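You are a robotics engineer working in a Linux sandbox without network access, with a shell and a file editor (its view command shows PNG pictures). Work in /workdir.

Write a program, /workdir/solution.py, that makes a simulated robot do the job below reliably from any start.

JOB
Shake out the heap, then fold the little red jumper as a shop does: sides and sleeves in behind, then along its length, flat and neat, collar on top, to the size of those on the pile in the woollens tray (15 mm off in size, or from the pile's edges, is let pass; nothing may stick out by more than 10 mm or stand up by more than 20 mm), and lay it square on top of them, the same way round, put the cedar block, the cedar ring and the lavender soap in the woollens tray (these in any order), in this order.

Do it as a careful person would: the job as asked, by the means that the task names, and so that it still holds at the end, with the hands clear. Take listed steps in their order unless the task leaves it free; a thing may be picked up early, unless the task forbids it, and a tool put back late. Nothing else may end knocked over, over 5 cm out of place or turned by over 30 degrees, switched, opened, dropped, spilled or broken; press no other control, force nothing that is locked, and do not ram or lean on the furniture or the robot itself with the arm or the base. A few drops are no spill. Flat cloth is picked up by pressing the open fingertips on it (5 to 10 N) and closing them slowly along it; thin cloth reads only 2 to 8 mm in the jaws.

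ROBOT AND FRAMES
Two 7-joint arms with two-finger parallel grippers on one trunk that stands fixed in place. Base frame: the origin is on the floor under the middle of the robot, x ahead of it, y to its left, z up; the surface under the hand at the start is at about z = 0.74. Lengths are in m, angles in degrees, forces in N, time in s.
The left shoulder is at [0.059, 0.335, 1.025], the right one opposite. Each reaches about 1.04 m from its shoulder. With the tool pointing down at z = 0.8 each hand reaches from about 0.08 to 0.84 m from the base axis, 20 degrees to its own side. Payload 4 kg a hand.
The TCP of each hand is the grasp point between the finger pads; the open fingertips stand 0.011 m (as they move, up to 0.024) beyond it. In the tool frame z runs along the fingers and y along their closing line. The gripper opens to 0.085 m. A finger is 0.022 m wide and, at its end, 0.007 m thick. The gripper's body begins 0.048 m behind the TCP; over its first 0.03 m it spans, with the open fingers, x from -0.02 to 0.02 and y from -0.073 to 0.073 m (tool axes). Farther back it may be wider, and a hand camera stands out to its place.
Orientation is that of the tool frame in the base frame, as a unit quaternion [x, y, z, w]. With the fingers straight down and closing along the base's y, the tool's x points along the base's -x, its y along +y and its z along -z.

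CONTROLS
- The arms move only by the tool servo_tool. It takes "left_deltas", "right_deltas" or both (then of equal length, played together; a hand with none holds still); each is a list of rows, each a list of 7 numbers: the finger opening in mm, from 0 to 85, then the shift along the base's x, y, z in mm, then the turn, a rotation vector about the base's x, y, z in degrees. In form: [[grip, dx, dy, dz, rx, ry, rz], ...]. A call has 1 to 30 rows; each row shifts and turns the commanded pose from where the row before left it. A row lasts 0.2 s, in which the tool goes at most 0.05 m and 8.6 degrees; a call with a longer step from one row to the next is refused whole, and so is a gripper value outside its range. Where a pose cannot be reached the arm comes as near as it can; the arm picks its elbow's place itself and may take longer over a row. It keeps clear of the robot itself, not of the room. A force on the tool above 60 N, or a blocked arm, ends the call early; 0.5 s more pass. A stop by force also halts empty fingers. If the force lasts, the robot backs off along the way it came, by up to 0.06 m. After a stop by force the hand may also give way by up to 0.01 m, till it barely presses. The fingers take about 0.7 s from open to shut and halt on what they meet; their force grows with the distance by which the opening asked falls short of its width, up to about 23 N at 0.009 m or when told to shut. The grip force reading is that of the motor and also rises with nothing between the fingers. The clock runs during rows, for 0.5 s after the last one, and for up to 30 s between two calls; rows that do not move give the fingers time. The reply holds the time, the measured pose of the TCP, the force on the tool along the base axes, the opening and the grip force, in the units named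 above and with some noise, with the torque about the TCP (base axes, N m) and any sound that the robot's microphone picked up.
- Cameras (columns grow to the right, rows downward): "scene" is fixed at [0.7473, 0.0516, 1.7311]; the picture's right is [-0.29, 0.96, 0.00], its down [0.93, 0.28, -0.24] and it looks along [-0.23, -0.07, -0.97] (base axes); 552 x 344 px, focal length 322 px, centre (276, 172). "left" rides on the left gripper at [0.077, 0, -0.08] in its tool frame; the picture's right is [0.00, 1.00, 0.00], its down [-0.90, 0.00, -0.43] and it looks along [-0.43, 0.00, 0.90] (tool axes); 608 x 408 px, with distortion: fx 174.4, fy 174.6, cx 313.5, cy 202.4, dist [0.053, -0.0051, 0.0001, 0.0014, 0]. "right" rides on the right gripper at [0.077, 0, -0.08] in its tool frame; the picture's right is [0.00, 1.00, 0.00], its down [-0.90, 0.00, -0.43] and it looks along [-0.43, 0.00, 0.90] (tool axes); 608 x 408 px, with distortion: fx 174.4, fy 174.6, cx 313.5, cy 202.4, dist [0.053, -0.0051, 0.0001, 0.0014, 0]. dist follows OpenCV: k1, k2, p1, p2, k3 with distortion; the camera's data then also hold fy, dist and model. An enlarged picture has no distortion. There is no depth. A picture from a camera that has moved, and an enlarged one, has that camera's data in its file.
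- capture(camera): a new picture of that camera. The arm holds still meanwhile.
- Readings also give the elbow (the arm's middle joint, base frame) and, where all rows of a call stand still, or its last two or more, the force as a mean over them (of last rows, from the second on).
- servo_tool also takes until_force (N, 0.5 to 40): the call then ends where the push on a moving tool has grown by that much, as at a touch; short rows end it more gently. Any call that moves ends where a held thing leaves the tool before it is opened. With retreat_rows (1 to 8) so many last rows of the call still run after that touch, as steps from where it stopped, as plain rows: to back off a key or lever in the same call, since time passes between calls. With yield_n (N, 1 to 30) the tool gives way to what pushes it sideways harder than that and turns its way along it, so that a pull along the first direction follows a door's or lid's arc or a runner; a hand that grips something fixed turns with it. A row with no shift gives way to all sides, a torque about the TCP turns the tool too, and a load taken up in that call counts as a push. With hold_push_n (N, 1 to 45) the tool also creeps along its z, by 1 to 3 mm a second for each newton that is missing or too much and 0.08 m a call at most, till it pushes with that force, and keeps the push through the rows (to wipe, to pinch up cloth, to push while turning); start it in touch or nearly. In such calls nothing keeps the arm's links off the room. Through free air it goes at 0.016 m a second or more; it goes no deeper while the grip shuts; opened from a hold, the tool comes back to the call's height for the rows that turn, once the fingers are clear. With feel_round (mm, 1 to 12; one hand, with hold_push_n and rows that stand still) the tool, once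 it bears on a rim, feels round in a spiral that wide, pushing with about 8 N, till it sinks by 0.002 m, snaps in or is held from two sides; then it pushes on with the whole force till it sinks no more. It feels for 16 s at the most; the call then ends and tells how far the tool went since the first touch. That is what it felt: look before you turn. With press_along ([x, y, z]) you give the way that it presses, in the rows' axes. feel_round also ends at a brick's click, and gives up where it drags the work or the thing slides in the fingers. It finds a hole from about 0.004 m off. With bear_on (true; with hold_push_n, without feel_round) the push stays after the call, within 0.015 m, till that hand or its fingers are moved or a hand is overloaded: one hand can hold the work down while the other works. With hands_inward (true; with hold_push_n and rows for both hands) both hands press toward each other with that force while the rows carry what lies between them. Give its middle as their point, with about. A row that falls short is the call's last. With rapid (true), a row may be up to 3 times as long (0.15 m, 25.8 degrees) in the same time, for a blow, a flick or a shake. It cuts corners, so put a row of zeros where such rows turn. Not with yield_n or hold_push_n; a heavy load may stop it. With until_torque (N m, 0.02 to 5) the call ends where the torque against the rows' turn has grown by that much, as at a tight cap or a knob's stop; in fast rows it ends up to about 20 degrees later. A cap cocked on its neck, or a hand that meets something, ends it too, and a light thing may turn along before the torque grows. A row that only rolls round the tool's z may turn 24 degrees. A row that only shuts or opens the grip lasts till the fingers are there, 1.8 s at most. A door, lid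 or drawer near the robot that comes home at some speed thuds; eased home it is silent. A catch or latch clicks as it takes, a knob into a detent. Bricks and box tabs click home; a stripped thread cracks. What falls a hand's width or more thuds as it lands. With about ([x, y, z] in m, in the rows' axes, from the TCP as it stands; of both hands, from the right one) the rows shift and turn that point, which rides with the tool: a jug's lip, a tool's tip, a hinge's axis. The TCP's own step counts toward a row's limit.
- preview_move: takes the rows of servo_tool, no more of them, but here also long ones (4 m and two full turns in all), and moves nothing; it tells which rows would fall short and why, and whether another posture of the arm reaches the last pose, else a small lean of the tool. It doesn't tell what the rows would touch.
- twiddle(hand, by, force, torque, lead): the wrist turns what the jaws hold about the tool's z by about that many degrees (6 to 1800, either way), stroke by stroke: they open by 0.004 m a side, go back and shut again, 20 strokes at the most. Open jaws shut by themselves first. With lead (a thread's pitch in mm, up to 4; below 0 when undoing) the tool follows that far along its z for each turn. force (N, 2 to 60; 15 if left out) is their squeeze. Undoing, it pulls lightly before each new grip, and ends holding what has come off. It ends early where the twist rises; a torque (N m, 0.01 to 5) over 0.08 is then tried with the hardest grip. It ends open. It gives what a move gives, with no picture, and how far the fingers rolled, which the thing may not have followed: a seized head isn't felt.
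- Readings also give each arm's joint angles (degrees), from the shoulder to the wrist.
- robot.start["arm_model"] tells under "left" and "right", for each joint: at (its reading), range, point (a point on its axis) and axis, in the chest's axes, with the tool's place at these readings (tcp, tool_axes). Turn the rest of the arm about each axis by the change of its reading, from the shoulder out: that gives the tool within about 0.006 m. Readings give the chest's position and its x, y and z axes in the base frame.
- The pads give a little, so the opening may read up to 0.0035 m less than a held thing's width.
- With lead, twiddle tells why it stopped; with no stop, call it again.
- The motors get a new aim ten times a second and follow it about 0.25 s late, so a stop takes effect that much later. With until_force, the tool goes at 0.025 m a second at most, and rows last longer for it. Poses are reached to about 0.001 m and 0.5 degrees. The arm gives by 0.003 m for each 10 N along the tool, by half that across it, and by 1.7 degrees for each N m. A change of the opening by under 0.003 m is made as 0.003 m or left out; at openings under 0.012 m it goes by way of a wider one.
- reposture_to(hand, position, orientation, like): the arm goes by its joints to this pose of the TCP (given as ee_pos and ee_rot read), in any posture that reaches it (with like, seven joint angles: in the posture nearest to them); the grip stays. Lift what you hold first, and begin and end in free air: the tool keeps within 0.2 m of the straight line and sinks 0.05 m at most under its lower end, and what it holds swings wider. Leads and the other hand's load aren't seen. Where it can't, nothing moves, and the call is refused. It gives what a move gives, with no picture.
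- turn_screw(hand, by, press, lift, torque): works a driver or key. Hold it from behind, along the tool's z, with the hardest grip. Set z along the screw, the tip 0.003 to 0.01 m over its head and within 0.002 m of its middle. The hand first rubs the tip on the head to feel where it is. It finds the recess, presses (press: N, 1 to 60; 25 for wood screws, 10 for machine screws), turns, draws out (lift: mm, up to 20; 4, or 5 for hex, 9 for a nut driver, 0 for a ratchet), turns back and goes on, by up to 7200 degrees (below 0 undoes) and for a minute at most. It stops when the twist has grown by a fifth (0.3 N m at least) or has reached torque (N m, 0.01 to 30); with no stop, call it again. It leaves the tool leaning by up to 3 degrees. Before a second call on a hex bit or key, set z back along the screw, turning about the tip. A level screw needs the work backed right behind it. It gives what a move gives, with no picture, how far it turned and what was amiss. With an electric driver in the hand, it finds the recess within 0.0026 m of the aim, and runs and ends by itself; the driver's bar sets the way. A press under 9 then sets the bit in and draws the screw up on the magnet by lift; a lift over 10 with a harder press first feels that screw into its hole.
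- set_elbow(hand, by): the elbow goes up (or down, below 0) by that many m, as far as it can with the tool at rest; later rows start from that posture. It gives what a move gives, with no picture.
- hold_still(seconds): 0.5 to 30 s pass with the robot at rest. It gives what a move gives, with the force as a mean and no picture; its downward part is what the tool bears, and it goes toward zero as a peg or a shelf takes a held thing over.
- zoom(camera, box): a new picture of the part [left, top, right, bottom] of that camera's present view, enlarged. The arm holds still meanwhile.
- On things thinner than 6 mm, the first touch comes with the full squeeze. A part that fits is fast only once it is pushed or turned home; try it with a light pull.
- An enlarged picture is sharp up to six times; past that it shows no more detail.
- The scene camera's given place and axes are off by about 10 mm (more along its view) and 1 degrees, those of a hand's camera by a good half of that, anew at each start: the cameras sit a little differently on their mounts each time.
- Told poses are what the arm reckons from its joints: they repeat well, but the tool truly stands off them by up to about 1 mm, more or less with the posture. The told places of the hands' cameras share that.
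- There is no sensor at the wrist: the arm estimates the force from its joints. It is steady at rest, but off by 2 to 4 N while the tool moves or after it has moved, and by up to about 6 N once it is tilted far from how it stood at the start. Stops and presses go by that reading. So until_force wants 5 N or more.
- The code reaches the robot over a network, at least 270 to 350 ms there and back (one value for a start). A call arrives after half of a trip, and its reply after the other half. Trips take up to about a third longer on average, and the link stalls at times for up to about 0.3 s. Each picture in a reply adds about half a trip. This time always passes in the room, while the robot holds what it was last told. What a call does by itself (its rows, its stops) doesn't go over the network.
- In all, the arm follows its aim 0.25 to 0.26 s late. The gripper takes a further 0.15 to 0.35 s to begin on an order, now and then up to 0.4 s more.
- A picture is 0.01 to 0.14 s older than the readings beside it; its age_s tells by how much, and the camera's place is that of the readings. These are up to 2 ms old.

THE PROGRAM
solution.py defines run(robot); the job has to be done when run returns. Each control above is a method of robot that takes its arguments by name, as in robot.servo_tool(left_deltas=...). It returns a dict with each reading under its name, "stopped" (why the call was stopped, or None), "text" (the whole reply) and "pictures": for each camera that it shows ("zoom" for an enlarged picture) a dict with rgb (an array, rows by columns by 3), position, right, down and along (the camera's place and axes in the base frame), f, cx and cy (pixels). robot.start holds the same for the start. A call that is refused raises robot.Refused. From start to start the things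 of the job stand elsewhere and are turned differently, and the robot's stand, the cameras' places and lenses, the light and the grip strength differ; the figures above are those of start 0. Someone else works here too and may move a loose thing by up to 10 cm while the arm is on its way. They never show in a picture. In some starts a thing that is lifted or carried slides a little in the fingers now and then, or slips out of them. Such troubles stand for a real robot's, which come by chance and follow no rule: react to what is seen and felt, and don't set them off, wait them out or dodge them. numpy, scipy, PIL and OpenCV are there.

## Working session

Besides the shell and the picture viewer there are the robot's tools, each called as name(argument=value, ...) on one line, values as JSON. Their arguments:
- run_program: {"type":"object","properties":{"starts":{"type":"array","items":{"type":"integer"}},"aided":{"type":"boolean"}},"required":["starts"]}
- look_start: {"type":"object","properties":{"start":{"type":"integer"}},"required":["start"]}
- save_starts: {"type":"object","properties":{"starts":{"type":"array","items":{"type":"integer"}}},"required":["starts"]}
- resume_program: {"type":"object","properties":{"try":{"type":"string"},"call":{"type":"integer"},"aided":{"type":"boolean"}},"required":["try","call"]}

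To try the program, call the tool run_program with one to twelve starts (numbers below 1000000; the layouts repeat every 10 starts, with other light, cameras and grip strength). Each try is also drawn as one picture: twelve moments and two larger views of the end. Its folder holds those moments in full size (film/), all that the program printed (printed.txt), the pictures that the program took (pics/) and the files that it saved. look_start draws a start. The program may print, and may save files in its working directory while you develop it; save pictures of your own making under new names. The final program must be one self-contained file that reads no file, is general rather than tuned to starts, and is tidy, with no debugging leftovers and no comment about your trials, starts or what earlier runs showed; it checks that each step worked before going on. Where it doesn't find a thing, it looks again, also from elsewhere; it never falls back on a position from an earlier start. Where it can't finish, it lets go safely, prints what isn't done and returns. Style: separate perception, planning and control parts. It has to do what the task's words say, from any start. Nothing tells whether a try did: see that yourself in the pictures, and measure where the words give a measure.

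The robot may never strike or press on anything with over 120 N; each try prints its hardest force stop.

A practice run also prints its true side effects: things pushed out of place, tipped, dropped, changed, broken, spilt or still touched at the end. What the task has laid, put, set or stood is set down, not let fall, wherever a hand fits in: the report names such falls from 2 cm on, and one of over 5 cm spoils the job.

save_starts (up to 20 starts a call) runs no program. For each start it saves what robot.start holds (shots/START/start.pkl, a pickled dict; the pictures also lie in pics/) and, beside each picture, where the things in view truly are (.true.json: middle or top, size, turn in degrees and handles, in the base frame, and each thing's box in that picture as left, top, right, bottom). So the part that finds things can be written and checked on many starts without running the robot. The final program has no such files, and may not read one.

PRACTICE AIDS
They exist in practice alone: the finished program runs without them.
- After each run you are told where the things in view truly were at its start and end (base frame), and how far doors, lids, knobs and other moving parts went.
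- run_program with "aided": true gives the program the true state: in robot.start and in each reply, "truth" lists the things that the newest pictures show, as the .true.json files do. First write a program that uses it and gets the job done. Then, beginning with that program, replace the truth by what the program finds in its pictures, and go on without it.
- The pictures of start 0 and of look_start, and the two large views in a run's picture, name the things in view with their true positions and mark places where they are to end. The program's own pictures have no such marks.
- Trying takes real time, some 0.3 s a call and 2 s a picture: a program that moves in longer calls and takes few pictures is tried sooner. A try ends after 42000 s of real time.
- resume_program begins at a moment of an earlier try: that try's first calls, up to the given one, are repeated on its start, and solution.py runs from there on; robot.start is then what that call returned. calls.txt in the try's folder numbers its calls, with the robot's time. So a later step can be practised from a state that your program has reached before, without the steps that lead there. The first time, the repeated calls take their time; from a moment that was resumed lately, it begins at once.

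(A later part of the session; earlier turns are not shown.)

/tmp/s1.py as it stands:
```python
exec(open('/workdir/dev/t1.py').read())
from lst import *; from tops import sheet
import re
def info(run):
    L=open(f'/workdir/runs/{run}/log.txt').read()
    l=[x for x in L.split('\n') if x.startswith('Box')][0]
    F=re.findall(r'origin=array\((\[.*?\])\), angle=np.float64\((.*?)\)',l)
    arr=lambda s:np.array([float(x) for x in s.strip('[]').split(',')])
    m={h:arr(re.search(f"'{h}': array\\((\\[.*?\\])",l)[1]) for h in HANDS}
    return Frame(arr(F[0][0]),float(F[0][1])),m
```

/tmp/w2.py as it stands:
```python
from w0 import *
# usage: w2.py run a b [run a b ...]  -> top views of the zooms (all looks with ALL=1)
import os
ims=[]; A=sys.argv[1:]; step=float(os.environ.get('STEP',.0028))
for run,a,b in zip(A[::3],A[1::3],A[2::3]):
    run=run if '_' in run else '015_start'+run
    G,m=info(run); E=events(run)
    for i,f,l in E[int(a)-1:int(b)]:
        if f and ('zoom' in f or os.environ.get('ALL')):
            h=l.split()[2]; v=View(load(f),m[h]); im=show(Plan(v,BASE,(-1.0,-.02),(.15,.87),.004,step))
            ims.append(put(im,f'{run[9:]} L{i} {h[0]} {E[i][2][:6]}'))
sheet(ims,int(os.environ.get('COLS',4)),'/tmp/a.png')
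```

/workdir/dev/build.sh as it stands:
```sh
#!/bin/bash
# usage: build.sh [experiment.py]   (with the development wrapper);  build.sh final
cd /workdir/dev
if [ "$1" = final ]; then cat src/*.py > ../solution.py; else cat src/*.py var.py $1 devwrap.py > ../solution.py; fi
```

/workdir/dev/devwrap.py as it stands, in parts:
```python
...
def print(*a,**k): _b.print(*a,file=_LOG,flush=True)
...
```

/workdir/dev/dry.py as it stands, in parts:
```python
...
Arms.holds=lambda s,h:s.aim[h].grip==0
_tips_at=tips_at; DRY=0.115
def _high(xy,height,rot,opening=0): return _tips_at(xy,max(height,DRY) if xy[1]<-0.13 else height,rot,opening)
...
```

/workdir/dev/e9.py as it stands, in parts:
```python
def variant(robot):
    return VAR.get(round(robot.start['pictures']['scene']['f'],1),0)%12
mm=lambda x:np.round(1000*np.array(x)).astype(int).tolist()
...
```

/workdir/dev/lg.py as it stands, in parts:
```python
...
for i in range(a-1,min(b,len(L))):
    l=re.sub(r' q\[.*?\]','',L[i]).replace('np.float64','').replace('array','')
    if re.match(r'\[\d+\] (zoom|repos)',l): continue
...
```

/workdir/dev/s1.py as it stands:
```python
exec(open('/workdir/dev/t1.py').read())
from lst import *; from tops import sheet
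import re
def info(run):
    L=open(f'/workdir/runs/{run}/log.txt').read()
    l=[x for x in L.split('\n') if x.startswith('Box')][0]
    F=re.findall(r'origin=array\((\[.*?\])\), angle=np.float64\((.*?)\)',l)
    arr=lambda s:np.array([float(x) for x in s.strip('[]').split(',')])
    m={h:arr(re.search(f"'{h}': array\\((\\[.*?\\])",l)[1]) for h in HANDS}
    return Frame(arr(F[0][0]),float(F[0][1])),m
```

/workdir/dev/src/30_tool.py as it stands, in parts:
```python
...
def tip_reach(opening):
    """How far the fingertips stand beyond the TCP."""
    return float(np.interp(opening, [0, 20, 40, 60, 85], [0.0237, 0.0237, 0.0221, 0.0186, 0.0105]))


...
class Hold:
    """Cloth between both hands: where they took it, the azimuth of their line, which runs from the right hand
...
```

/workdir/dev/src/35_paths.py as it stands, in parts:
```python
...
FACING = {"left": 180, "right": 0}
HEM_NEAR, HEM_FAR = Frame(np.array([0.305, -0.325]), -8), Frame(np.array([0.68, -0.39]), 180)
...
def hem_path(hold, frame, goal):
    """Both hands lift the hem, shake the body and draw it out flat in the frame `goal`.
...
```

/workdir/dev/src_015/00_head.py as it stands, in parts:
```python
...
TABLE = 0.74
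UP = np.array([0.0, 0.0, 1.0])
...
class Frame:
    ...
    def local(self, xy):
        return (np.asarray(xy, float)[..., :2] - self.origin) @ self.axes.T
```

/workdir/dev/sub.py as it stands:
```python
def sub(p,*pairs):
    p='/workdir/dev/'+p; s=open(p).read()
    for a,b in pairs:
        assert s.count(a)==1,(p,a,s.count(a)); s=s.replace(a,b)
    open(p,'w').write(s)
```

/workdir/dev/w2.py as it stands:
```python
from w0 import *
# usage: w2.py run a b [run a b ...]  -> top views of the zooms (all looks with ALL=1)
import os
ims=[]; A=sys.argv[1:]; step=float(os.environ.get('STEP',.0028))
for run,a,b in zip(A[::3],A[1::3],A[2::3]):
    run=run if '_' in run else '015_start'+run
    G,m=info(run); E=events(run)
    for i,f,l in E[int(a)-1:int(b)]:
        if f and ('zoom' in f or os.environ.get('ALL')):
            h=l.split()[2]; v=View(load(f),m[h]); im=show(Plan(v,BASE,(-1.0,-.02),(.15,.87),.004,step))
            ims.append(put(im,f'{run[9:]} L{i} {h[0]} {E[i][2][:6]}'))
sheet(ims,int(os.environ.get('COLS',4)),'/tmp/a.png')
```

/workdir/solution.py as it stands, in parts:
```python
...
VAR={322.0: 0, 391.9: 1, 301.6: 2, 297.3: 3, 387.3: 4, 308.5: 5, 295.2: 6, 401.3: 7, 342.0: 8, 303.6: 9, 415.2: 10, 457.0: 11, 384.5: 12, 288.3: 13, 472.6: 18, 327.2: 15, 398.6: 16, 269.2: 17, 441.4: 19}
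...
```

```bash
cd /workdir/dev; export OMP_NUM_THREADS=1; sed 's/DRY=0.115/DRY=-1/' dry.py > dry0.py; ./build.sh "e9.py dry0.py"; for k in 0 1 2 3; do python3 mock.py $k q; grep -E "SETBACK|SHORT|RESULT|Error|^J" /tmp/log.txt; done; python3 mock.py 1 q;  grep -E "servo.*L.*R" /tmp/log.txt | cut -c1-200 | sed -n 7,40p
cat > /tmp/h1.py <<'EOF'
from s1 import *
for goal in (HEM_NEAR,HEM_FAR):
    st=hem_path(Hold(np.array([.4,-.4]),90,.23,dict(FACING)),HEM_NEAR,goal)
    for s in st[-6:]:
        for h,a in s.aims.items():
            if a.pos is None: continue
            g=a.grip or 0; t=a.pos+tip_reach(g)*a.rot.apply(UP); y=a.rot.apply([0,1,0])*(g/2000+.0035)
            print(h[0],a.pos,g,'lean',np.degrees(np.arccos(-a.rot.apply(UP)[2])).round(),[np.r_[goal.local(p),p[2]-TABLE].round(3) for p in (t+y,t-y)])
EOF
cd /tmp; python3 h1.py
```

```text
awake 89.74999999999999 t 301.25000000000017
J {'sleeve_shift': 0.022}
RESULT []
awake 103.99999999999996 t 292.6000000000003
J {'sleeve_shift': 0.02}
RESULT []
awake 89.74999999999999 t 262.3500000000001
J {'sleeve_shift': 0.022}
RESULT []
awake 103.79999999999995 t 314.45000000000033
J {'sleeve_shift': 0.02}
RESULT []
awake 103.99999999999996 t 292.6000000000003
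[82] servo n8r 0s t=147.1 L[0.397,-0.396,0.862] w42.0 F[0,0,0] q[46,72,-52,35,34,61,35] R[0.341,-0.632,0.861] w42.0 F[0,0,0] q[-94,74,-96,101,64,89,68]
[85] servo n11 0s t=151.1 L[0.396,-0.397,0.763] w5.0 F[0,0,0] q[45,79,-51,38,36,52,35] R[0.342,-0.631,0.762] w5.0 F[0,0,0] q[-94,83,-88,105,75,82,67]
[86] servo n11r 0s t=154.2 L[0.458,-0.264,1.197] w5.0 F[0,0,0] q[44,41,-46,37,40,78,30] R[0.427,-0.509,1.196] w5.0 F[0,0,0] q[-83,46,-118,73,43,103,68]
[87] servo n11r 0s t=157.2 L[0.756,-0.257,1.161] w5.0 F[0,0,0] q[24,54,-44,44,47,26,31] R[0.728,-0.506,1.166] w5.0 F[0,0,0] q[-39,54,-91,36,64,91,75]
[88] servo n11r 0s t=160.3 L[0.334,-0.206,0.777] w5.0 F[0,0,0] q[38,57,-40,82,38,43,11] R[0.301,-0.447,0.778] w5.0 F[0,0,0] q[-86,71,-84,133,72,63,40]
[89] servo n11 0s t=163.3 L[0.282,-0.202,0.892] w85.0 F[0,0,0] q[39,45,-45,84,32,53,9] R[0.249,-0.437,0.892] w85.0 F[0,0,0] q[-100,59,-106,133,48,72,49]
[93] servo n6r 0s t=173.2 L[0.325,-0.205,0.861] w42.0 F[0,0,0] q[36,53,-49,78,39,58,11] R[0.286,-0.441,0.862] w42.0 F[0,0,0] q[-93,74,-104,129,56,77,44]
[96] servo n11 0s t=177.3 L[0.325,-0.206,0.762] w5.0 F[0,0,0] q[38,60,-43,81,44,47,8] R[0.286,-0.44,0.763] w5.0 F[0,0,0] q[-91,84,-90,133,74,72,41]
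[97] servo n11r 0s t=180.3 L[0.441,-0.264,1.197] w5.0 F[0,0,0] q[46,41,-48,36,45,82,20] R[0.444,-0.511,1.196] w5.0 F[0,0,0] q[-75,51,-121,68,49,109,72]
[98] servo n11r 0s t=183.4 L[0.304,-0.266,1.096] w5.0 F[0,0,0] q[46,43,-53,51,35,82,5] R[0.302,-0.509,1.094] w5.0 F[0,0,0] q[-96,55,-128,100,43,105,63]
[99] servo n10r 0s t=186.2 L[0.66,-0.263,0.779] w30.0 F[0,0,0] q[30,78,-47,39,48,45,30] R[0.667,-0.511,0.777] w30.0 F[0,0,0] q[-43,85,-86,53,72,89,81]
[100] servo n10 0s t=189.1 L[0.716,-0.268,0.912] w85.0 F[0,0,0] q[28,71,-49,36,49,44,31] R[0.719,-0.508,0.895] w85.0 F[0,0,0] q[-33,76,-88,32,70,97,89]
[110] servo n7r 0s t=213.1 L[0.361,-0.293,0.858] w44.0 F[0,0,0] q[56,66,-34,35,31,83,-70] R[0.663,-0.318,0.858] w44.0 F[0,0,0] q[-21,61,-56,65,48,77,-33]
[113] servo n11 0s t=217.1 L[0.363,-0.293,0.761] w5.0 F[0,0,0] q[55,73,-33,38,32,74,-71] R[0.665,-0.318,0.761] w5.0 F[0,0,0] q[-21,68,-52,68,52,67,-37]
[114] servo n13r 0s t=220.6 L[0.369,-0.272,1.296] w5.0 F[0,0,0] q[45,31,-47,39,34,76,-29] R[0.586,-0.512,1.297] w5.0 F[0,0,0] q[-42,28,-62,38,38,99,-42]
[115] servo n13r 0s t=224.0 L[0.572,-0.288,1.175] w5.0 F[0,0,0] q[34,46,-53,43,50,58,50] R[0.424,-0.575,1.154] w5.0 F[0,0,0] q[-71,25,-64,68,24,97,-106]
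[116] servo n13 0s t=227.5 L[0.563,-0.265,0.836] w5.0 F[0,0,0] q[37,69,-47,42,51,62,52] R[0.404,-0.541,0.822] w5.0 F[0,0,0] q[-63,41,-47,111,41,46,-129]
[117] servo n12 0s t=230.7 L[0.607,-0.288,0.915] w85.0 F[0,0,0] q[37,67,-49,35,51,61,58] R[0.442,-0.562,0.914] w85.0 F[0,0,0] q[-64,37,-53,97,33,63,-121]
[127] servo n7r 0s t=253.6 L[0.413,-0.327,0.851] w80.0 F[0,0,0] q[56,67,-34,37,42,72,-50] R[0.527,-0.39,0.851] w80.0 F[0,0,0] q[-38,55,-54,81,35,76,-48]
[130] servo n12 0s t=257.9 L[0.412,-0.326,0.763] w5.0 F[0,0,0] q[56,72,-32,43,44,63,-54] R[0.531,-0.392,0.763] w5.0 F[0,0,0] q[-36,63,-50,84,40,67,-50]
[131] servo n10 0s t=260.7 L[0.49,-0.172,1.016] w5.0 F[0,0,0] q[28,44,-47,62,36,67,-19] R[0.569,-0.265,1.016] w5.0 F[0,0,0] q[-23,46,-54,60,21,93,-73]
[132] servo n10 0s t=263.6 L[0.63,0.094,1.052] w5.0 F[0,0,0] q[-5,51,-63,48,33,89,50] R[0.635,-0.044,1.052] w5.0 F[0,0,0] q[7,50,-42,39,18,90,-121]
[133] servo n10 0s t=266.4 L[0.39,0.086,0.847] w5.0 F[0,0,0] q[-14,41,-58,118,40,34,21] R[0.395,-0.052,0.847] w5.0 F[0,0,0] q[0,36,-42,114,19,31,-138]
[134] servo n10 0s t=269.3 L[0.39,0.086,0.977] w85.0 F[0,0,0] q[-26,33,-77,106,26,55,30] R[0.395,-0.052,0.977] w85.0 F[0,0,0] q[-9,25,-53,102,9,52,-133]
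l [ 0.335 -0.207  0.777] 0 lean 12.0 [array([0.117, 0.01 , 0.014]), array([0.117, 0.016, 0.014])]
r [ 0.301 -0.447  0.777] 0 lean 12.0 [array([-0.117,  0.017,  0.014]), array([-0.117,  0.01 ,  0.014])]
l [ 0.302 -0.203  0.772] 64 lean 12.0 [array([ 0.117, -0.056,  0.015]), array([0.117, 0.015, 0.015])]
r [ 0.27  -0.442  0.776] 64 lean 15.0 [array([-0.116,  0.015,  0.016]), array([-0.117, -0.055,  0.022])]
l [ 0.282 -0.201  0.789] 64 lean 12.0 [array([ 0.117, -0.076,  0.032]), array([ 0.117, -0.005,  0.032])]
r [ 0.251 -0.44   0.794] 64 lean 18.0 [array([-0.115, -0.005,  0.034]), array([-0.118, -0.075,  0.042])]
l [ 0.282 -0.202  0.893] 85 lean 12.0 [array([ 0.117, -0.086,  0.142]), array([0.117, 0.006, 0.142])]
r [ 0.249 -0.437  0.893] 85 lean 12.0 [array([-0.116,  0.006,  0.142]), array([-0.117, -0.086,  0.142])]
l [ 0.661 -0.263  0.779] 0 lean 30.0 [array([-0.116,  0.016,  0.018]), array([-0.117,  0.01 ,  0.02 ])]
r [ 0.667 -0.511  0.777] 0 lean 12.0 [array([0.117, 0.01 , 0.014]), array([0.117, 0.016, 0.014])]
l [ 0.694 -0.265  0.785] 64 lean 36.0 [array([-0.112,  0.013,  0.019]), array([-0.121, -0.053,  0.043])]
r [ 0.7   -0.51   0.772] 64 lean 12.0 [array([ 0.117, -0.056,  0.015]), array([0.117, 0.015, 0.015])]
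l [ 0.713 -0.265  0.803] 64 lean 39.0 [array([-0.111, -0.007,  0.037]), array([-0.122, -0.073,  0.063])]
r [ 0.72  -0.51   0.789] 64 lean 12.0 [array([ 0.117, -0.075,  0.033]), array([ 0.116, -0.005,  0.032])]
l [ 0.716 -0.268  0.913] 85 lean 41.0 [array([-0.109,  0.002,  0.147]), array([-0.124, -0.082,  0.182])]
r [ 0.719 -0.508  0.895] 85 lean 11.0 [array([ 0.117, -0.086,  0.148]), array([0.116, 0.006, 0.142])]
```

```bash
cd /workdir/dev; python3 - <<'EOF'
from sub import sub
sub('e9.py',("return VAR.get(round(robot.start['pictures']['scene']['f'],1),0)%12","return int(robot.start['pictures']['scene']['rgb'].sum())%12"))
EOF
./build.sh "e9.py dry0.py"; OMP_NUM_THREADS=1 python3 mock.py 1 q; grep -E "variant|SETBACK|SHORT|RESULT|Error|^J" /tmp/log.txt; ./build.sh e9.py; python3 -c "import ast;ast.parse(open('/workdir/solution.py').read())"; grep -c DRY ../solution.py
```

```text
awake 103.99999999999996 t 331.4000000000003
variant 7
J {'sleeve_shift': 0.02}
RESULT []
0
```

run_program(starts=[100,101,102,103,104,105,106,107,108,109,110,111], aided=true)

```text
start 100: the program ran to its end; ended at 566 s after 241 calls; force stops 0; side effects: none; picture: runs/016_start100/film.png
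truly, at the start (base frame, m): little red jumper middle [0.471, -0.312, 0.764], its own corners (two of the hem, then the upper outer ends) [[0.484, -0.216, 0.745], [0.559, -0.398, 0.743], [0.495, -0.355, 0.748], [0.416, -0.318, 0.743]], the middle of its top edge [0.537, -0.288, 0.741], 20% lying open; cedar block middle [0.666, 0.179, 0.75], turned -82.0 degrees; woollens tray top [0.415, 0.075, 0.745], turned -88.0 degrees; cedar ring middle [0.631, -0.099, 0.748], turned 74.0 degrees; lavender soap middle [0.716, -0.227, 0.75], turned -65.0 degrees; folded jumper middle [0.435, 0.045, 0.783], turned -87.0 degrees; folded jumper middle [0.439, 0.053, 0.758], turned -90.0 degrees; woollens tray middle [0.415, 0.075, 0.751], turned -88.0 degrees
truly, at the end (base frame, m): little red jumper middle [0.413, 0.044, 0.809], its own corners (two of the hem, then the upper outer ends) [[0.373, 0.079, 0.808], [0.366, 0.003, 0.818], [0.489, 0.014, 0.802], [0.479, 0.083, 0.801]], the middle of its top edge [0.512, 0.057, 0.804], 24% lying open; cedar block middle [0.666, 0.179, 0.75], turned -82.0 degrees; cedar ring middle [0.631, -0.101, 0.748], turned 79.0 degrees; lavender soap middle [0.61, -0.058, 0.75], turned -136.0 degrees; folded jumper middle [0.435, 0.045, 0.783], turned -87.0 degrees; folded jumper middle [0.439, 0.053, 0.758], turned -90.0 degrees; woollens tray middle [0.415, 0.075, 0.751], turned -88.0 degrees
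truly, parts that move: light switch rocker turns from -7 (shut) to 7 (open) degrees: 7 at the start, 7 to 7 on the way, 7 at the end

start 101: the simulator could not run this start; take another

start 102: the program ran to its end; ended at 386 s after 164 calls; force stops 0; side effects: none; picture: runs/016_start102/film.png
truly, at the start (base frame, m): little red jumper middle [0.464, -0.33, 0.763], its own corners (two of the hem, then the upper outer ends) [[0.377, -0.369, 0.742], [0.375, -0.301, 0.743], [0.463, -0.256, 0.753], [0.527, -0.364, 0.745]], the middle of its top edge [0.486, -0.276, 0.742], 20% lying open; cedar block middle [0.716, 0.087, 0.75], turned -68.0 degrees; woollens tray top [0.417, 0.051, 0.745], turned -93.0 degrees; cedar ring middle [0.626, -0.067, 0.748], turned 59.0 degrees; lavender soap middle [0.699, -0.081, 0.75], turned -91.0 degrees; folded jumper middle [0.434, 0.019, 0.783], turned -92.0 degrees; folded jumper middle [0.443, 0.027, 0.758], turned -95.0 degrees; woollens tray middle [0.417, 0.051, 0.751], turned -93.0 degrees
truly, at the end (base frame, m): little red jumper middle [0.411, 0.019, 0.81], its own corners (two of the hem, then the upper outer ends) [[0.367, 0.052, 0.804], [0.374, 0.002, 0.8], [0.471, -0.014, 0.801], [0.479, 0.051, 0.807]], the middle of its top edge [0.514, 0.019, 0.804], 23% lying open; cedar block middle [0.716, 0.087, 0.75], turned -68.0 degrees; cedar ring middle [0.626, -0.067, 0.748], turned 59.0 degrees; lavender soap middle [0.758, -0.085, 0.75], turned -95.0 degrees; folded jumper middle [0.434, 0.019, 0.783], turned -92.0 degrees; folded jumper middle [0.443, 0.027, 0.758], turned -95.0 degrees; woollens tray middle [0.417, 0.051, 0.751], turned -93.0 degrees

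start 103: the program ran to its end; ended at 392 s after 176 calls; force stops 0; side effects: none; picture: runs/016_start103/film.png
truly, at the start (base frame, m): little red jumper middle [0.464, -0.33, 0.763], its own corners (two of the hem, then the upper outer ends) [[0.377, -0.369, 0.742], [0.375, -0.301, 0.743], [0.463, -0.256, 0.753], [0.527, -0.364, 0.745]], the middle of its top edge [0.486, -0.276, 0.742], 20% lying open; cedar block middle [0.713, 0.145, 0.75], turned -75.0 degrees; woollens tray top [0.429, 0.034, 0.745], turned -88.0 degrees; cedar ring middle [0.747, -0.148, 0.748], turned 127.0 degrees; lavender soap middle [0.632, -0.105, 0.75], turned -85.0 degrees; folded jumper middle [0.449, 0.005, 0.783], turned -87.0 degrees; folded jumper middle [0.453, 0.013, 0.758], turned -90.0 degrees; woollens tray middle [0.429, 0.034, 0.751], turned -88.0 degrees
truly, at the end (base frame, m): little red jumper middle [0.425, 0.001, 0.811], its own corners (two of the hem, then the upper outer ends) [[0.399, 0.048, 0.828], [0.394, 0.0, 0.817], [0.495, -0.039, 0.816], [0.495, 0.046, 0.814]], the middle of its top edge [0.535, 0.005, 0.798], 23% lying open; cedar block middle [0.713, 0.145, 0.75], turned -75.0 degrees; cedar ring middle [0.634, -0.002, 0.748], turned 82.0 degrees; lavender soap middle [0.632, -0.105, 0.75], turned -85.0 degrees; folded jumper middle [0.449, 0.005, 0.783], turned -87.0 degrees; folded jumper middle [0.453, 0.013, 0.758], turned -90.0 degrees; woollens tray middle [0.429, 0.034, 0.751], turned -88.0 degrees

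start 104: the simulator could not run this start; take another

start 105: the program ran to its end; ended at 338 s after 140 calls; force stops 0; side effects: none; picture: runs/016_start105/film.png
truly, at the start (base frame, m): little red jumper middle [0.459, -0.317, 0.764], its own corners (two of the hem, then the upper outer ends) [[0.446, -0.414, 0.745], [0.371, -0.232, 0.743], [0.435, -0.275, 0.748], [0.514, -0.312, 0.743]], the middle of its top edge [0.393, -0.341, 0.741], 20% lying open; cedar block middle [0.635, 0.142, 0.75], turned -99.0 degrees; woollens tray top [0.413, 0.005, 0.745], turned -93.0 degrees; cedar ring middle [0.697, 0.075, 0.748], turned 53.0 degrees; lavender soap middle [0.679, -0.115, 0.75], turned -91.0 degrees; folded jumper middle [0.431, -0.026, 0.783], turned -91.0 degrees; folded jumper middle [0.439, -0.018, 0.758], turned -94.0 degrees; woollens tray middle [0.413, 0.005, 0.751], turned -93.0 degrees
truly, at the end (base frame, m): little red jumper middle [0.488, -0.379, 0.747], its own corners (two of the hem, then the upper outer ends) [[0.745, -0.235, 0.748], [0.603, -0.509, 0.749], [0.499, -0.507, 0.742], [0.613, -0.28, 0.741]], the middle of its top edge [0.588, -0.448, 0.742], 71% lying open; cedar block middle [0.635, 0.142, 0.75], turned -99.0 degrees; woollens tray top [0.413, 0.005, 0.745], turned -93.0 degrees; cedar ring middle [0.697, 0.075, 0.748], turned 53.0 degrees; lavender soap middle [0.621, -0.059, 0.75], turned -114.0 degrees; folded jumper middle [0.431, -0.026, 0.783], turned -91.0 degrees; woollens tray middle [0.413, 0.005, 0.751], turned -93.0 degrees; folded jumper middle [0.439, -0.018, 0.758], turned -94.0 degrees

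start 106: the program ran to its end; ended at 371 s after 145 calls; force stops 0; side effects: none; picture: runs/016_start106/film.png
truly, at the start (base frame, m): little red jumper middle [0.459, -0.317, 0.764], its own corners (two of the hem, then the upper outer ends) [[0.446, -0.414, 0.745], [0.371, -0.232, 0.743], [0.435, -0.275, 0.748], [0.514, -0.312, 0.743]], the middle of its top edge [0.393, -0.341, 0.741], 20% lying open; cedar block middle [0.639, 0.174, 0.75], turned -99.0 degrees; woollens tray top [0.429, 0.065, 0.745], turned -85.0 degrees; cedar ring middle [0.694, 0.072, 0.748], turned 86.0 degrees; lavender soap middle [0.692, -0.176, 0.75], turned -76.0 degrees; folded jumper middle [0.451, 0.037, 0.783], turned -84.0 degrees; folded jumper middle [0.453, 0.049, 0.758], turned -86.0 degrees; woollens tray middle [0.429, 0.065, 0.751], turned -85.0 degrees
truly, at the end (base frame, m): little red jumper middle [0.545, -0.574, 0.759], its own corners (two of the hem, then the upper outer ends) [[0.594, -0.31, 0.75], [0.469, -0.609, 0.76], [0.418, -0.6, 0.745], [0.652, -0.576, 0.752]], the middle of its top edge [0.562, -0.616, 0.759], 25% lying open; cedar block middle [0.639, 0.174, 0.75], turned -99.0 degrees; woollens tray top [0.429, 0.065, 0.745], turned -85.0 degrees; cedar ring middle [0.694, 0.072, 0.748], turned 86.0 degrees; lavender soap middle [0.644, -0.059, 0.75], turned -113.0 degrees; folded jumper middle [0.451, 0.037, 0.783], turned -84.0 degrees; woollens tray middle [0.429, 0.065, 0.751], turned -85.0 degrees; folded jumper middle [0.453, 0.049, 0.758], turned -86.0 degrees

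start 107: the program ran to its end; ended at 394 s after 160 calls; force stops 0; side effects: none; picture: runs/016_start107/film.png
truly, at the start (base frame, m): little red jumper middle [0.464, -0.331, 0.763], its own corners (two of the hem, then the upper outer ends) [[0.377, -0.37, 0.742], [0.375, -0.301, 0.743], [0.463, -0.256, 0.753], [0.527, -0.364, 0.745]], the middle of its top edge [0.486, -0.276, 0.742], 20% lying open; cedar block middle [0.706, -0.055, 0.75], turned -114.0 degrees; woollens tray top [0.442, 0.087, 0.745], turned -93.0 degrees; cedar ring middle [0.68, 0.065, 0.748], turned 74.0 degrees; lavender soap middle [0.741, -0.141, 0.75], turned -107.0 degrees; folded jumper middle [0.459, 0.055, 0.783], turned -92.0 degrees; folded jumper middle [0.468, 0.063, 0.758], turned -95.0 degrees; woollens tray middle [0.442, 0.087, 0.751], turned -93.0 degrees
truly, at the end (base frame, m): little red jumper middle [0.464, -0.346, 0.746], its own corners (two of the hem, then the upper outer ends) [[0.682, -0.202, 0.748], [0.625, -0.489, 0.752], [0.499, -0.519, 0.769], [0.563, -0.213, 0.753]], the middle of its top edge [0.578, -0.377, 0.742], 71% lying open; cedar block middle [0.706, -0.055, 0.75], turned -114.0 degrees; woollens tray top [0.442, 0.087, 0.745], turned -93.0 degrees; cedar ring middle [0.68, 0.065, 0.748], turned 74.0 degrees; lavender soap middle [0.651, 0.14, 0.75], turned -115.0 degrees; folded jumper middle [0.459, 0.055, 0.783], turned -92.0 degrees; woollens tray middle [0.442, 0.087, 0.751], turned -93.0 degrees; folded jumper middle [0.468, 0.063, 0.758], turned -95.0 degrees

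start 108: the simulator could not run this start; take another

start 109: the simulator could not run this start; take another

start 110: the program ran to its end; ended at 408 s after 175 calls; force stops 0; side effects: none; picture: runs/016_start110/film.png
truly, at the start (base frame, m): little red jumper middle [0.471, -0.312, 0.764], its own corners (two of the hem, then the upper outer ends) [[0.484, -0.216, 0.745], [0.559, -0.398, 0.743], [0.495, -0.355, 0.748], [0.416, -0.318, 0.743]], the middle of its top edge [0.537, -0.288, 0.741], 20% lying open; cedar block middle [0.666, 0.179, 0.75], turned -82.0 degrees; woollens tray top [0.415, 0.075, 0.745], turned -88.0 degrees; cedar ring middle [0.631, -0.099, 0.748], turned 74.0 degrees; lavender soap middle [0.716, -0.227, 0.75], turned -65.0 degrees; folded jumper middle [0.435, 0.045, 0.783], turned -87.0 degrees; folded jumper middle [0.439, 0.053, 0.758], turned -90.0 degrees; woollens tray middle [0.415, 0.075, 0.751], turned -88.0 degrees
truly, at the end (base frame, m): little red jumper middle [0.411, 0.042, 0.809], its own corners (two of the hem, then the upper outer ends) [[0.395, 0.065, 0.804], [0.354, 0.003, 0.816], [0.48, -0.002, 0.812], [0.484, 0.074, 0.805]], the middle of its top edge [0.51, 0.043, 0.803], 23% lying open; cedar block middle [0.666, 0.179, 0.75], turned -82.0 degrees; cedar ring middle [0.631, -0.099, 0.748], turned 74.0 degrees; lavender soap middle [0.624, -0.001, 0.75], turned -114.0 degrees; folded jumper middle [0.435, 0.045, 0.783], turned -87.0 degrees; folded jumper middle [0.439, 0.053, 0.758], turned -90.0 degrees; woollens tray middle [0.415, 0.075, 0.751], turned -88.0 degrees
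truly, parts that move: light switch rocker turns from -7 (shut) to 7 (open) degrees: 7 at the start, 7 to 7 on the way, 7 at the end

start 111: the program ran to its end; ended at 400 s after 163 calls; force stops 0; side effects: none; picture: runs/016_start111/film.png
truly, at the start (base frame, m): little red jumper middle [0.471, -0.312, 0.764], its own corners (two of the hem, then the upper outer ends) [[0.484, -0.216, 0.745], [0.559, -0.398, 0.743], [0.495, -0.355, 0.748], [0.416, -0.318, 0.743]], the middle of its top edge [0.537, -0.288, 0.741], 20% lying open; cedar block middle [0.66, 0.085, 0.75], turned -47.0 degrees; woollens tray top [0.418, 0.028, 0.745], turned -94.0 degrees; cedar ring middle [0.698, -0.065, 0.748], turned 66.0 degrees; lavender soap middle [0.693, 0.003, 0.75], turned -81.0 degrees; folded jumper middle [0.435, -0.004, 0.783], turned -92.0 degrees; folded jumper middle [0.444, 0.004, 0.758], turned -95.0 degrees; woollens tray middle [0.418, 0.028, 0.751], turned -94.0 degrees
truly, at the end (base frame, m): little red jumper middle [0.415, -0.004, 0.81], its own corners (two of the hem, then the upper outer ends) [[0.369, 0.032, 0.809], [0.361, -0.04, 0.821], [0.486, -0.051, 0.806], [0.483, 0.016, 0.804]], the middle of its top edge [0.517, -0.01, 0.802], 23% lying open; cedar block middle [0.66, 0.085, 0.75], turned -47.0 degrees; cedar ring middle [0.698, -0.065, 0.748], turned 66.0 degrees; lavender soap middle [0.693, 0.003, 0.75], turned -81.0 degrees; folded jumper middle [0.435, -0.004, 0.783], turned -92.0 degrees; folded jumper middle [0.444, 0.003, 0.758], turned -95.0 degrees; woollens tray middle [0.418, 0.028, 0.751], turned -94.0 degrees
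```

```bash
cd /workdir/runs; ls -d 016*; ls 016_start101 016_start104 2>/dev/null; for k in 100 102 103 105 106 107 110 111; do echo "== $k"; grep -n -E "^(ROUND|packet|strip|body|J |RESULT|DIFFERS|<run|real|     text|     SHORT)" 016_start$k/log.txt | sed -e 's/np.float64//g' -e 's/packet Frame(origin=array([^{]*//' -e "s/{'name.*'top_z'/top_z/" -e "s/'own_corners.*//" -e "s/'//g" -e 's/Frame(origin=array//' -E -e 's/(\.[0-9]{3})[0-9]+/\1/g' | awk '{k=$0; sub(/^[0-9]+:/,"",k); k=substr(k,1,25); if(k!=p||/edges/) print; p=k}' | cut -c1-260; done
```

```text
016_start100
016_start101
016_start102
016_start103
016_start104
016_start105
016_start106
016_start107
016_start108
016_start109
016_start110
016_start111
016_start101:
log.txt
pics
printed.txt
solution.py

016_start104:
log.txt
pics
printed.txt
solution.py
== 100
38:     text: stopped in row 4 (right hand): the force on the tool changed by as much as was asked; the commanded pose now lies on the rows line, as far along as the tool got
43:ROUND 0
79:     text: stopped in row 7 (left hand): the held thing left the tool; the commanded pose is now the measured one
96:DIFFERS [ 0.457 -0.448]
116:DIFFERS [ 0.459 -0.447]
127:body ([ 0.308, -0.316]), angle=(-8.539)) [0.003 0.349] -9.0 False True False
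143:body ([ 0.692, -0.386]), angle=(-180.403)) [-0.     0.343] -182.7 False False False
148:DIFFERS [ 0.679 -0.285]
179:body ([ 0.303, -0.325]), angle=(-7.359)) [0.001 0.355] -7.0 False True False
195:body ([ 0.7 , -0.39]), angle=(-182.269)) [-0.002  0.351] -181.4 True True False
211:body ([ 0.699, -0.39 ]), angle=(-182.635)) [0.   0.35] -181.4 True True True
212:J {sleeve_shift: 0.01}
215:body ([ 0.699, -0.389]), angle=(-182.585)) [0.   0.35] -181.4 True True True
229:strip ([ 0.39 , -0.542]), angle=(59.489)) {sides: [[82, 84, 86, 85, 87, 93], [84, 84, 85, 86, 87, 92]], chest: [88, 88], neck: [6, 344], ext: [-94, 93, -5, 358], ang: (4.7)} []
239:strip ([ 0.39 , -0.543]), angle=(59.501)) {sides: [[83, 84, 85, 85, 87, 93], [84, 84, 85, 86, 87, 93]], chest: [88, 88], neck: [5, 343], ext: [-94, 92, -5, 357], ang: (4.0)} []
257:{edges: [-90, 92, -87, 93], ext: [-94, 98, -87, 93], size: [183, 180], skew: (-0.2), n: 23044, h: [22, 38], bulge: [68, -67], faults: []} top_z: 0.835, 
271:{edges: [-90, 93, -92, 92], ext: [-94, 98, -92, 92], size: [183, 184], skew: (0.5), n: 22935, h: [21, 32], bulge: [-42, -36], faults: []} top_z: 0.83, 
272:RESULT []
273:real 9520
== 102
30:ROUND 0
66:     text: stopped in row 7 (left hand): the held thing left the tool; the commanded pose is now the measured one
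83:DIFFERS [ 0.462 -0.412]
93:DIFFERS [ 0.459 -0.415]
103:DIFFERS [ 0.462 -0.412]
114:body ([ 0.304, -0.331]), angle=(-9.325)) [-0.005  0.359] -10.2 True True False
120:body ([ 0.303, -0.331]), angle=(-9.376)) [-0.005  0.36 ] -10.2 True True False
129:J {sleeve_shift: 0.03}
132:body ([ 0.304, -0.332]), angle=(-8.958)) [-0.006  0.359] -9.5 True True True
146:strip ([ 0.305, -0.255]), angle=(-20.146)) {sides: [[85, 85, 82, 83, 88, 92], [79, 83, 86, 85, 84, 92]], chest: [90, 87], neck: [4, 350], ext: [-93, 92, -4, 361], ang: (1.3)} []
173:{edges: [-92, 88, -85, 95], ext: [-92, 91, -85, 92], size: [180, 180], skew: (-0.1), n: 23232, h: [26, 49], bulge: [53, -69], faults: [something stands up from the packet]} top_z: 0.842, 
187:{edges: [-92, 89, -91, 94], ext: [-91, 92, -91, 90], size: [180, 185], skew: (1.2), n: 23320, h: [26, 42], bulge: [32, -54], faults: []} top_z: 0.834, 
188:RESULT []
189:real 8129
== 103
42:ROUND 0
93:DIFFERS [ 0.432 -0.419]
124:body ([ 0.305, -0.326]), angle=(-5.944)) [-0.001  0.358] -5.6 True True False
127:body ([ 0.305, -0.325]), angle=(-5.954)) [-0.     0.358] -5.4 True True False
130:body ([ 0.305, -0.326]), angle=(-5.947)) [-0.     0.358] -5.4 True True False
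140:J {sleeve_shift: 0.03}
143:body ([ 0.305, -0.326]), angle=(-5.276)) [-0.003  0.357] -5.2 True True True
157:strip ([ 0.313, -0.249]), angle=(-22.580)) {sides: [[82, 84, 84, 85, 89, 94], [75, 82, 86, 88, 88, 89]], chest: [88, 88], neck: [1, 346], ext: [-88, 94, -6, 357], ang: (-1.3)} []
184:{edges: [-93, 86, -82, 94], ext: [-93, 89, -83, 92], size: [179, 176], skew: (1.0), n: 20667, h: [25, 47], bulge: [-36, -58], faults: [something stands up from the packet]} top_z: 0.846, 
198:{edges: [-93, 88, -92, 92], ext: [-94, 89, -92, 91], size: [180, 184], skew: (1.6), n: 22216, h: [24, 39], bulge: [37, -48], faults: []} top_z: 0.838, 
199:RESULT []
200:real 7725
== 105
42:ROUND 0
104:body ([ 0.239, -0.355]), angle=(-12.912)) [-0.021  0.318] -14.7 True False True
120:body ([ 0.316, -0.333]), angle=(-15.885)) [-0.039  0.289] -28.1 True False True
136:body ([ 0.31 , -0.326]), angle=(-18.936)) [-0.025  0.298] -27.2 True False True
152:body ([ 0.303, -0.329]), angle=(-15.031)) [-0.038  0.303] -29.8 True False True
161:<run_path>.Setback: the jumper doesnt come to lie flat
163:real 7821
== 106
42:ROUND 0
78:     text: stopped in row 7 (left hand): the held thing left the tool; the commanded pose is now the measured one
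171:<run_path>.Setback: the hem doesnt show
176:real 8517
== 107
40:     text: right hand out of reach, approached as far as the arm can: row 3 (row 3: the arm would meet the other arm; short by 0.033 m and 1.0 degrees)
41:     SHORT {right: (array([0.632, 0.148, 0.923]), 1.0)}
44:ROUND 0
80:     text: stopped in row 7 (left hand): the held thing left the tool; the commanded pose is now the measured one
108:body ([ 0.24 , -0.357]), angle=(-14.707)) [0.007 0.308] -9.9 True False True
124:body ([ 0.317, -0.327]), angle=(-19.398)) [0.061 0.287] -7.4 False False False
140:body ([ 0.677, -0.391]), angle=(188.461)) [0.013 0.28 ] 192.3 False False True
145:DIFFERS [ 0.658 -0.278]
155:DIFFERS [ 0.657 -0.278]
165:DIFFERS [ 0.658 -0.278]
194:<run_path>.Setback: the hem doesnt show
196:real 8251
== 110
42:ROUND 0
104:body ([ 0.306, -0.319]), angle=(-9.015)) [0.007 0.36 ] -7.8 False True False
120:body ([ 0.693, -0.396]), angle=(-183.945)) [-0.008  0.35 ] -182.8 True True False
135:body ([ 0.693, -0.395]), angle=(-183.499)) [-0.01  0.35] -183.1 True True True
136:J {sleeve_shift: 0.01}
139:body ([ 0.693, -0.395]), angle=(-183.662)) [-0.009  0.35 ] -183.2 True True True
153:strip ([ 0.383, -0.546]), angle=(59.786)) {sides: [[81, 83, 86, 88, 89, 93], [87, 84, 84, 84, 91, 94]], chest: [90, 91], neck: [2, 349], ext: [-97, 92, -5, 360], ang: (1.5)} []
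163:strip ([ 0.382, -0.546]), angle=(59.783)) {sides: [[81, 83, 86, 88, 89, 93], [87, 85, 84, 84, 91, 94]], chest: [90, 91], neck: [2, 349], ext: [-97, 92, -5, 360], ang: (1.4)} []
181:{edges: [-94, 89, -92, 90], ext: [-101, 89, -91, 87], size: [184, 182], skew: (1.4), n: 22927, h: [26, 41], bulge: [-69, -60], faults: []} top_z: 0.836, 
195:{edges: [-95, 88, -96, 88], ext: [-101, 90, -96, 87], size: [184, 184], skew: (1.9), n: 23339, h: [25, 36], bulge: [-47, -64], faults: []} top_z: 0.831, 
196:RESULT []
197:real 8676
== 111
30:ROUND 0
92:body ([ 0.306, -0.32 ]), angle=(-9.670)) [-0.003  0.359] -10.6 False True False
108:body ([ 0.689, -0.389]), angle=(-180.295)) [-0.007  0.349] -182.3 True True False
111:body ([ 0.689, -0.388]), angle=(-180.145)) [-0.008  0.349] -182.1 True True False
114:body ([ 0.689, -0.389]), angle=(-180.185)) [-0.008  0.349] -182.1 True True False
123:body ([ 0.689, -0.39 ]), angle=(-180.919)) [-0.003  0.349] -181.7 True True True
124:J {sleeve_shift: 0.02}
127:body ([ 0.689, -0.39 ]), angle=(-180.920)) [-0.003  0.349] -181.8 True True True
141:strip ([ 0.38 , -0.543]), angle=(58.265)) {sides: [[77, 82, 85, 86, 86, 91], [85, 83, 82, 86, 86, 91]], chest: [88, 91], neck: [3, 348], ext: [-96, 90, -8, 360], ang: (2.9)} []
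151:strip ([ 0.381, -0.544]), angle=(58.270)) {sides: [[77, 82, 86, 87, 87, 91], [85, 83, 82, 86, 86, 91]], chest: [88, 91], neck: [3, 348], ext: [-96, 90, -8, 360], ang: (2.9)} []
169:{edges: [-91, 88, -85, 95], ext: [-97, 90, -85, 93], size: [179, 180], skew: (2.2), n: 22401, h: [24, 42], bulge: [-46, -64], faults: []} top_z: 0.84, 
183:{edges: [-92, 90, -90, 95], ext: [-97, 90, -90, 93], size: [181, 185], skew: (2.6), n: 23084, h: [23, 36], bulge: [-42, -51], faults: []} top_z: 0.832, 
184:RESULT []
185:real 8839
```

```bash
cd /workdir/runs; for k in 101 104 108 109; do echo "== $k"; cat 016_start$k/printed.txt; wc -l 016_start$k/log.txt; tail -9 016_start$k/log.txt | sed -E 's/ q\[[^]]*\]//g; s/ T \[\[.*//' | cut -c1-200; ls -la --time-style=full-iso 016_start$k/log.txt; done; ls -la --time-style=full-iso 016_start10[0235]/log.txt
```

```text
== 101
140 016_start101/log.txt
[116] repos n0 9s t=291.7 L[0.4,0.3,1.05] w84.8 F[0.8,-1.7,1.5]
[117] repos n0 5s t=293.9 R[0.42,-0.33,1.12] w85.2 F[1.8,-2.7,-0.6]
[118] capture right
[119] zoom right
strip Frame(origin=array([ 0.308, -0.25 ]), angle=np.float64(-21.02683241239811)) {'sides': [[87, 88, 85, 87, 89, 93], [83, 85, 89, 88, 89, 90]], 'chest': [90, 89], 'neck': [2, 347], 'ext': [-89, 91, 
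[120] servo n7r 9s t=299.0 L[0.509,-0.256,0.852] w80.8 F[0.0,-1.8,-0.4] R[0.461,-0.381,0.851] w79.2 F[2.4,-0.9,-1.7]
[121] capture left
[122] capture right
[123] servo n12 398s t=305.8 L[0.512,-0.256,0.77] w14.8 F[1.2,-1.8,8.6] R[0.461,-0.385,0.769] w10.0 F[-2.5,1.3,14.8]
-rw-r--r-- 1 agent agent 16042 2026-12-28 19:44:34.267426359 +0000 016_start101/log.txt
== 104
151 016_start104/log.txt
[127] repos n0 8s t=306.5 L[0.401,0.299,1.05] w85.1 F[0.3,-2.2,-3.5]
[128] repos n0 3s t=307.9 R[0.42,-0.33,1.12] w85.1 F[-3.1,0.0,-1.9]
[129] capture right
[130] zoom right
strip Frame(origin=array([ 0.309, -0.247]), angle=np.float64(-21.9718951712968)) {'sides': [[78, 81, 82, 86, 90, 97], [80, 75, 84, 91, 90, 92]], 'chest': [90, 91], 'neck': [14, 350], 'ext': [-91, 97, 
[131] servo n7r 10s t=312.2 L[0.512,-0.258,0.852] w79.2 F[-0.3,-1.0,-0.4] R[0.461,-0.383,0.851] w79.2 F[-3.7,0.9,-0.9]
[132] capture left
[133] capture right
[134] servo n12 402s t=318.7 L[0.514,-0.258,0.77] w14.9 F[-1.5,-2.0,7.0] R[0.461,-0.387,0.769] w8.3 F[-2.3,0.9,13.7]
-rw-r--r-- 1 agent agent 17298 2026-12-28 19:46:06.147430234 +0000 016_start104/log.txt
== 108
154 016_start108/log.txt
[128] repos n0 9s t=295.2 L[0.4,0.3,1.051] w85.1 F[-0.9,-1.8,-0.4]
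[129] repos n0 3s t=296.4 R[0.42,-0.33,1.12] w85.1 F[-2.0,-1.9,-0.4]
[130] capture right
[131] zoom right
strip Frame(origin=array([ 0.31 , -0.249]), angle=np.float64(-21.458086604745866)) {'sides': [[83, 85, 85, 86, 88, 90], [85, 83, 86, 89, 88, 87]], 'chest': [88, 88], 'neck': [1, 350], 'ext': [-88, 92,
[132] servo n7r 9s t=301.2 L[0.514,-0.258,0.852] w79.0 F[-1.6,-1.1,1.0] R[0.466,-0.382,0.852] w79.0 F[-3.4,-2.0,0.7]
[133] capture left
[134] capture right
[135] servo n12 374s t=307.1 L[0.517,-0.258,0.77] w14.1 F[-2.3,-2.6,9.1] R[0.467,-0.387,0.77] w8.7 F[0.2,-2.4,13.9]
-rw-r--r-- 1 agent agent 17742 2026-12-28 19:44:58.523427382 +0000 016_start108/log.txt
== 109
81 016_start109/log.txt
[66] capture right
[67] zoom right
strand End(xy=array([ 0.673, -0.122]), angle=82.41964482347719) End(xy=array([ 0.662, -0.863]), angle=-84.18407788467056) True
[68] repos n0 7s t=174.7 R[0.528,-0.491,1.12] w84.8 F[0.1,-1.2,-0.7]
[69] capture right
[70] zoom right
[71] servo n8r 9s t=178.8 L[0.427,-0.376,0.862] w32.4 F[-0.3,-1.6,1.1] R[0.429,-0.606,0.862] w32.4 F[1.5,-1.2,0.1]
[72] capture left
[73] capture right
-rw-r--r-- 1 agent agent 8885 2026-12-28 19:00:03.135313695 +0000 016_start109/log.txt
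-rw-r--r-- 1 agent agent 31143 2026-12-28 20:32:02.671546500 +0000 016_start100/log.txt
-rw-r--r-- 1 agent agent 21692 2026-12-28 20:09:41.911489949 +0000 016_start102/log.txt
-rw-r--r-- 1 agent agent 22711 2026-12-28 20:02:55.411472803 +0000 016_start103/log.txt
-rw-r--r-- 1 agent agent 17937 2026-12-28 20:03:44.519474875 +0000 016_start105/log.txt
```

```bash
cd /tmp; export OMP_NUM_THREADS=1; COLS=5 STEP=.0032 python3 w2.py 016_start105 80 160 016_start107 85 195
```

```text
(no output)
```

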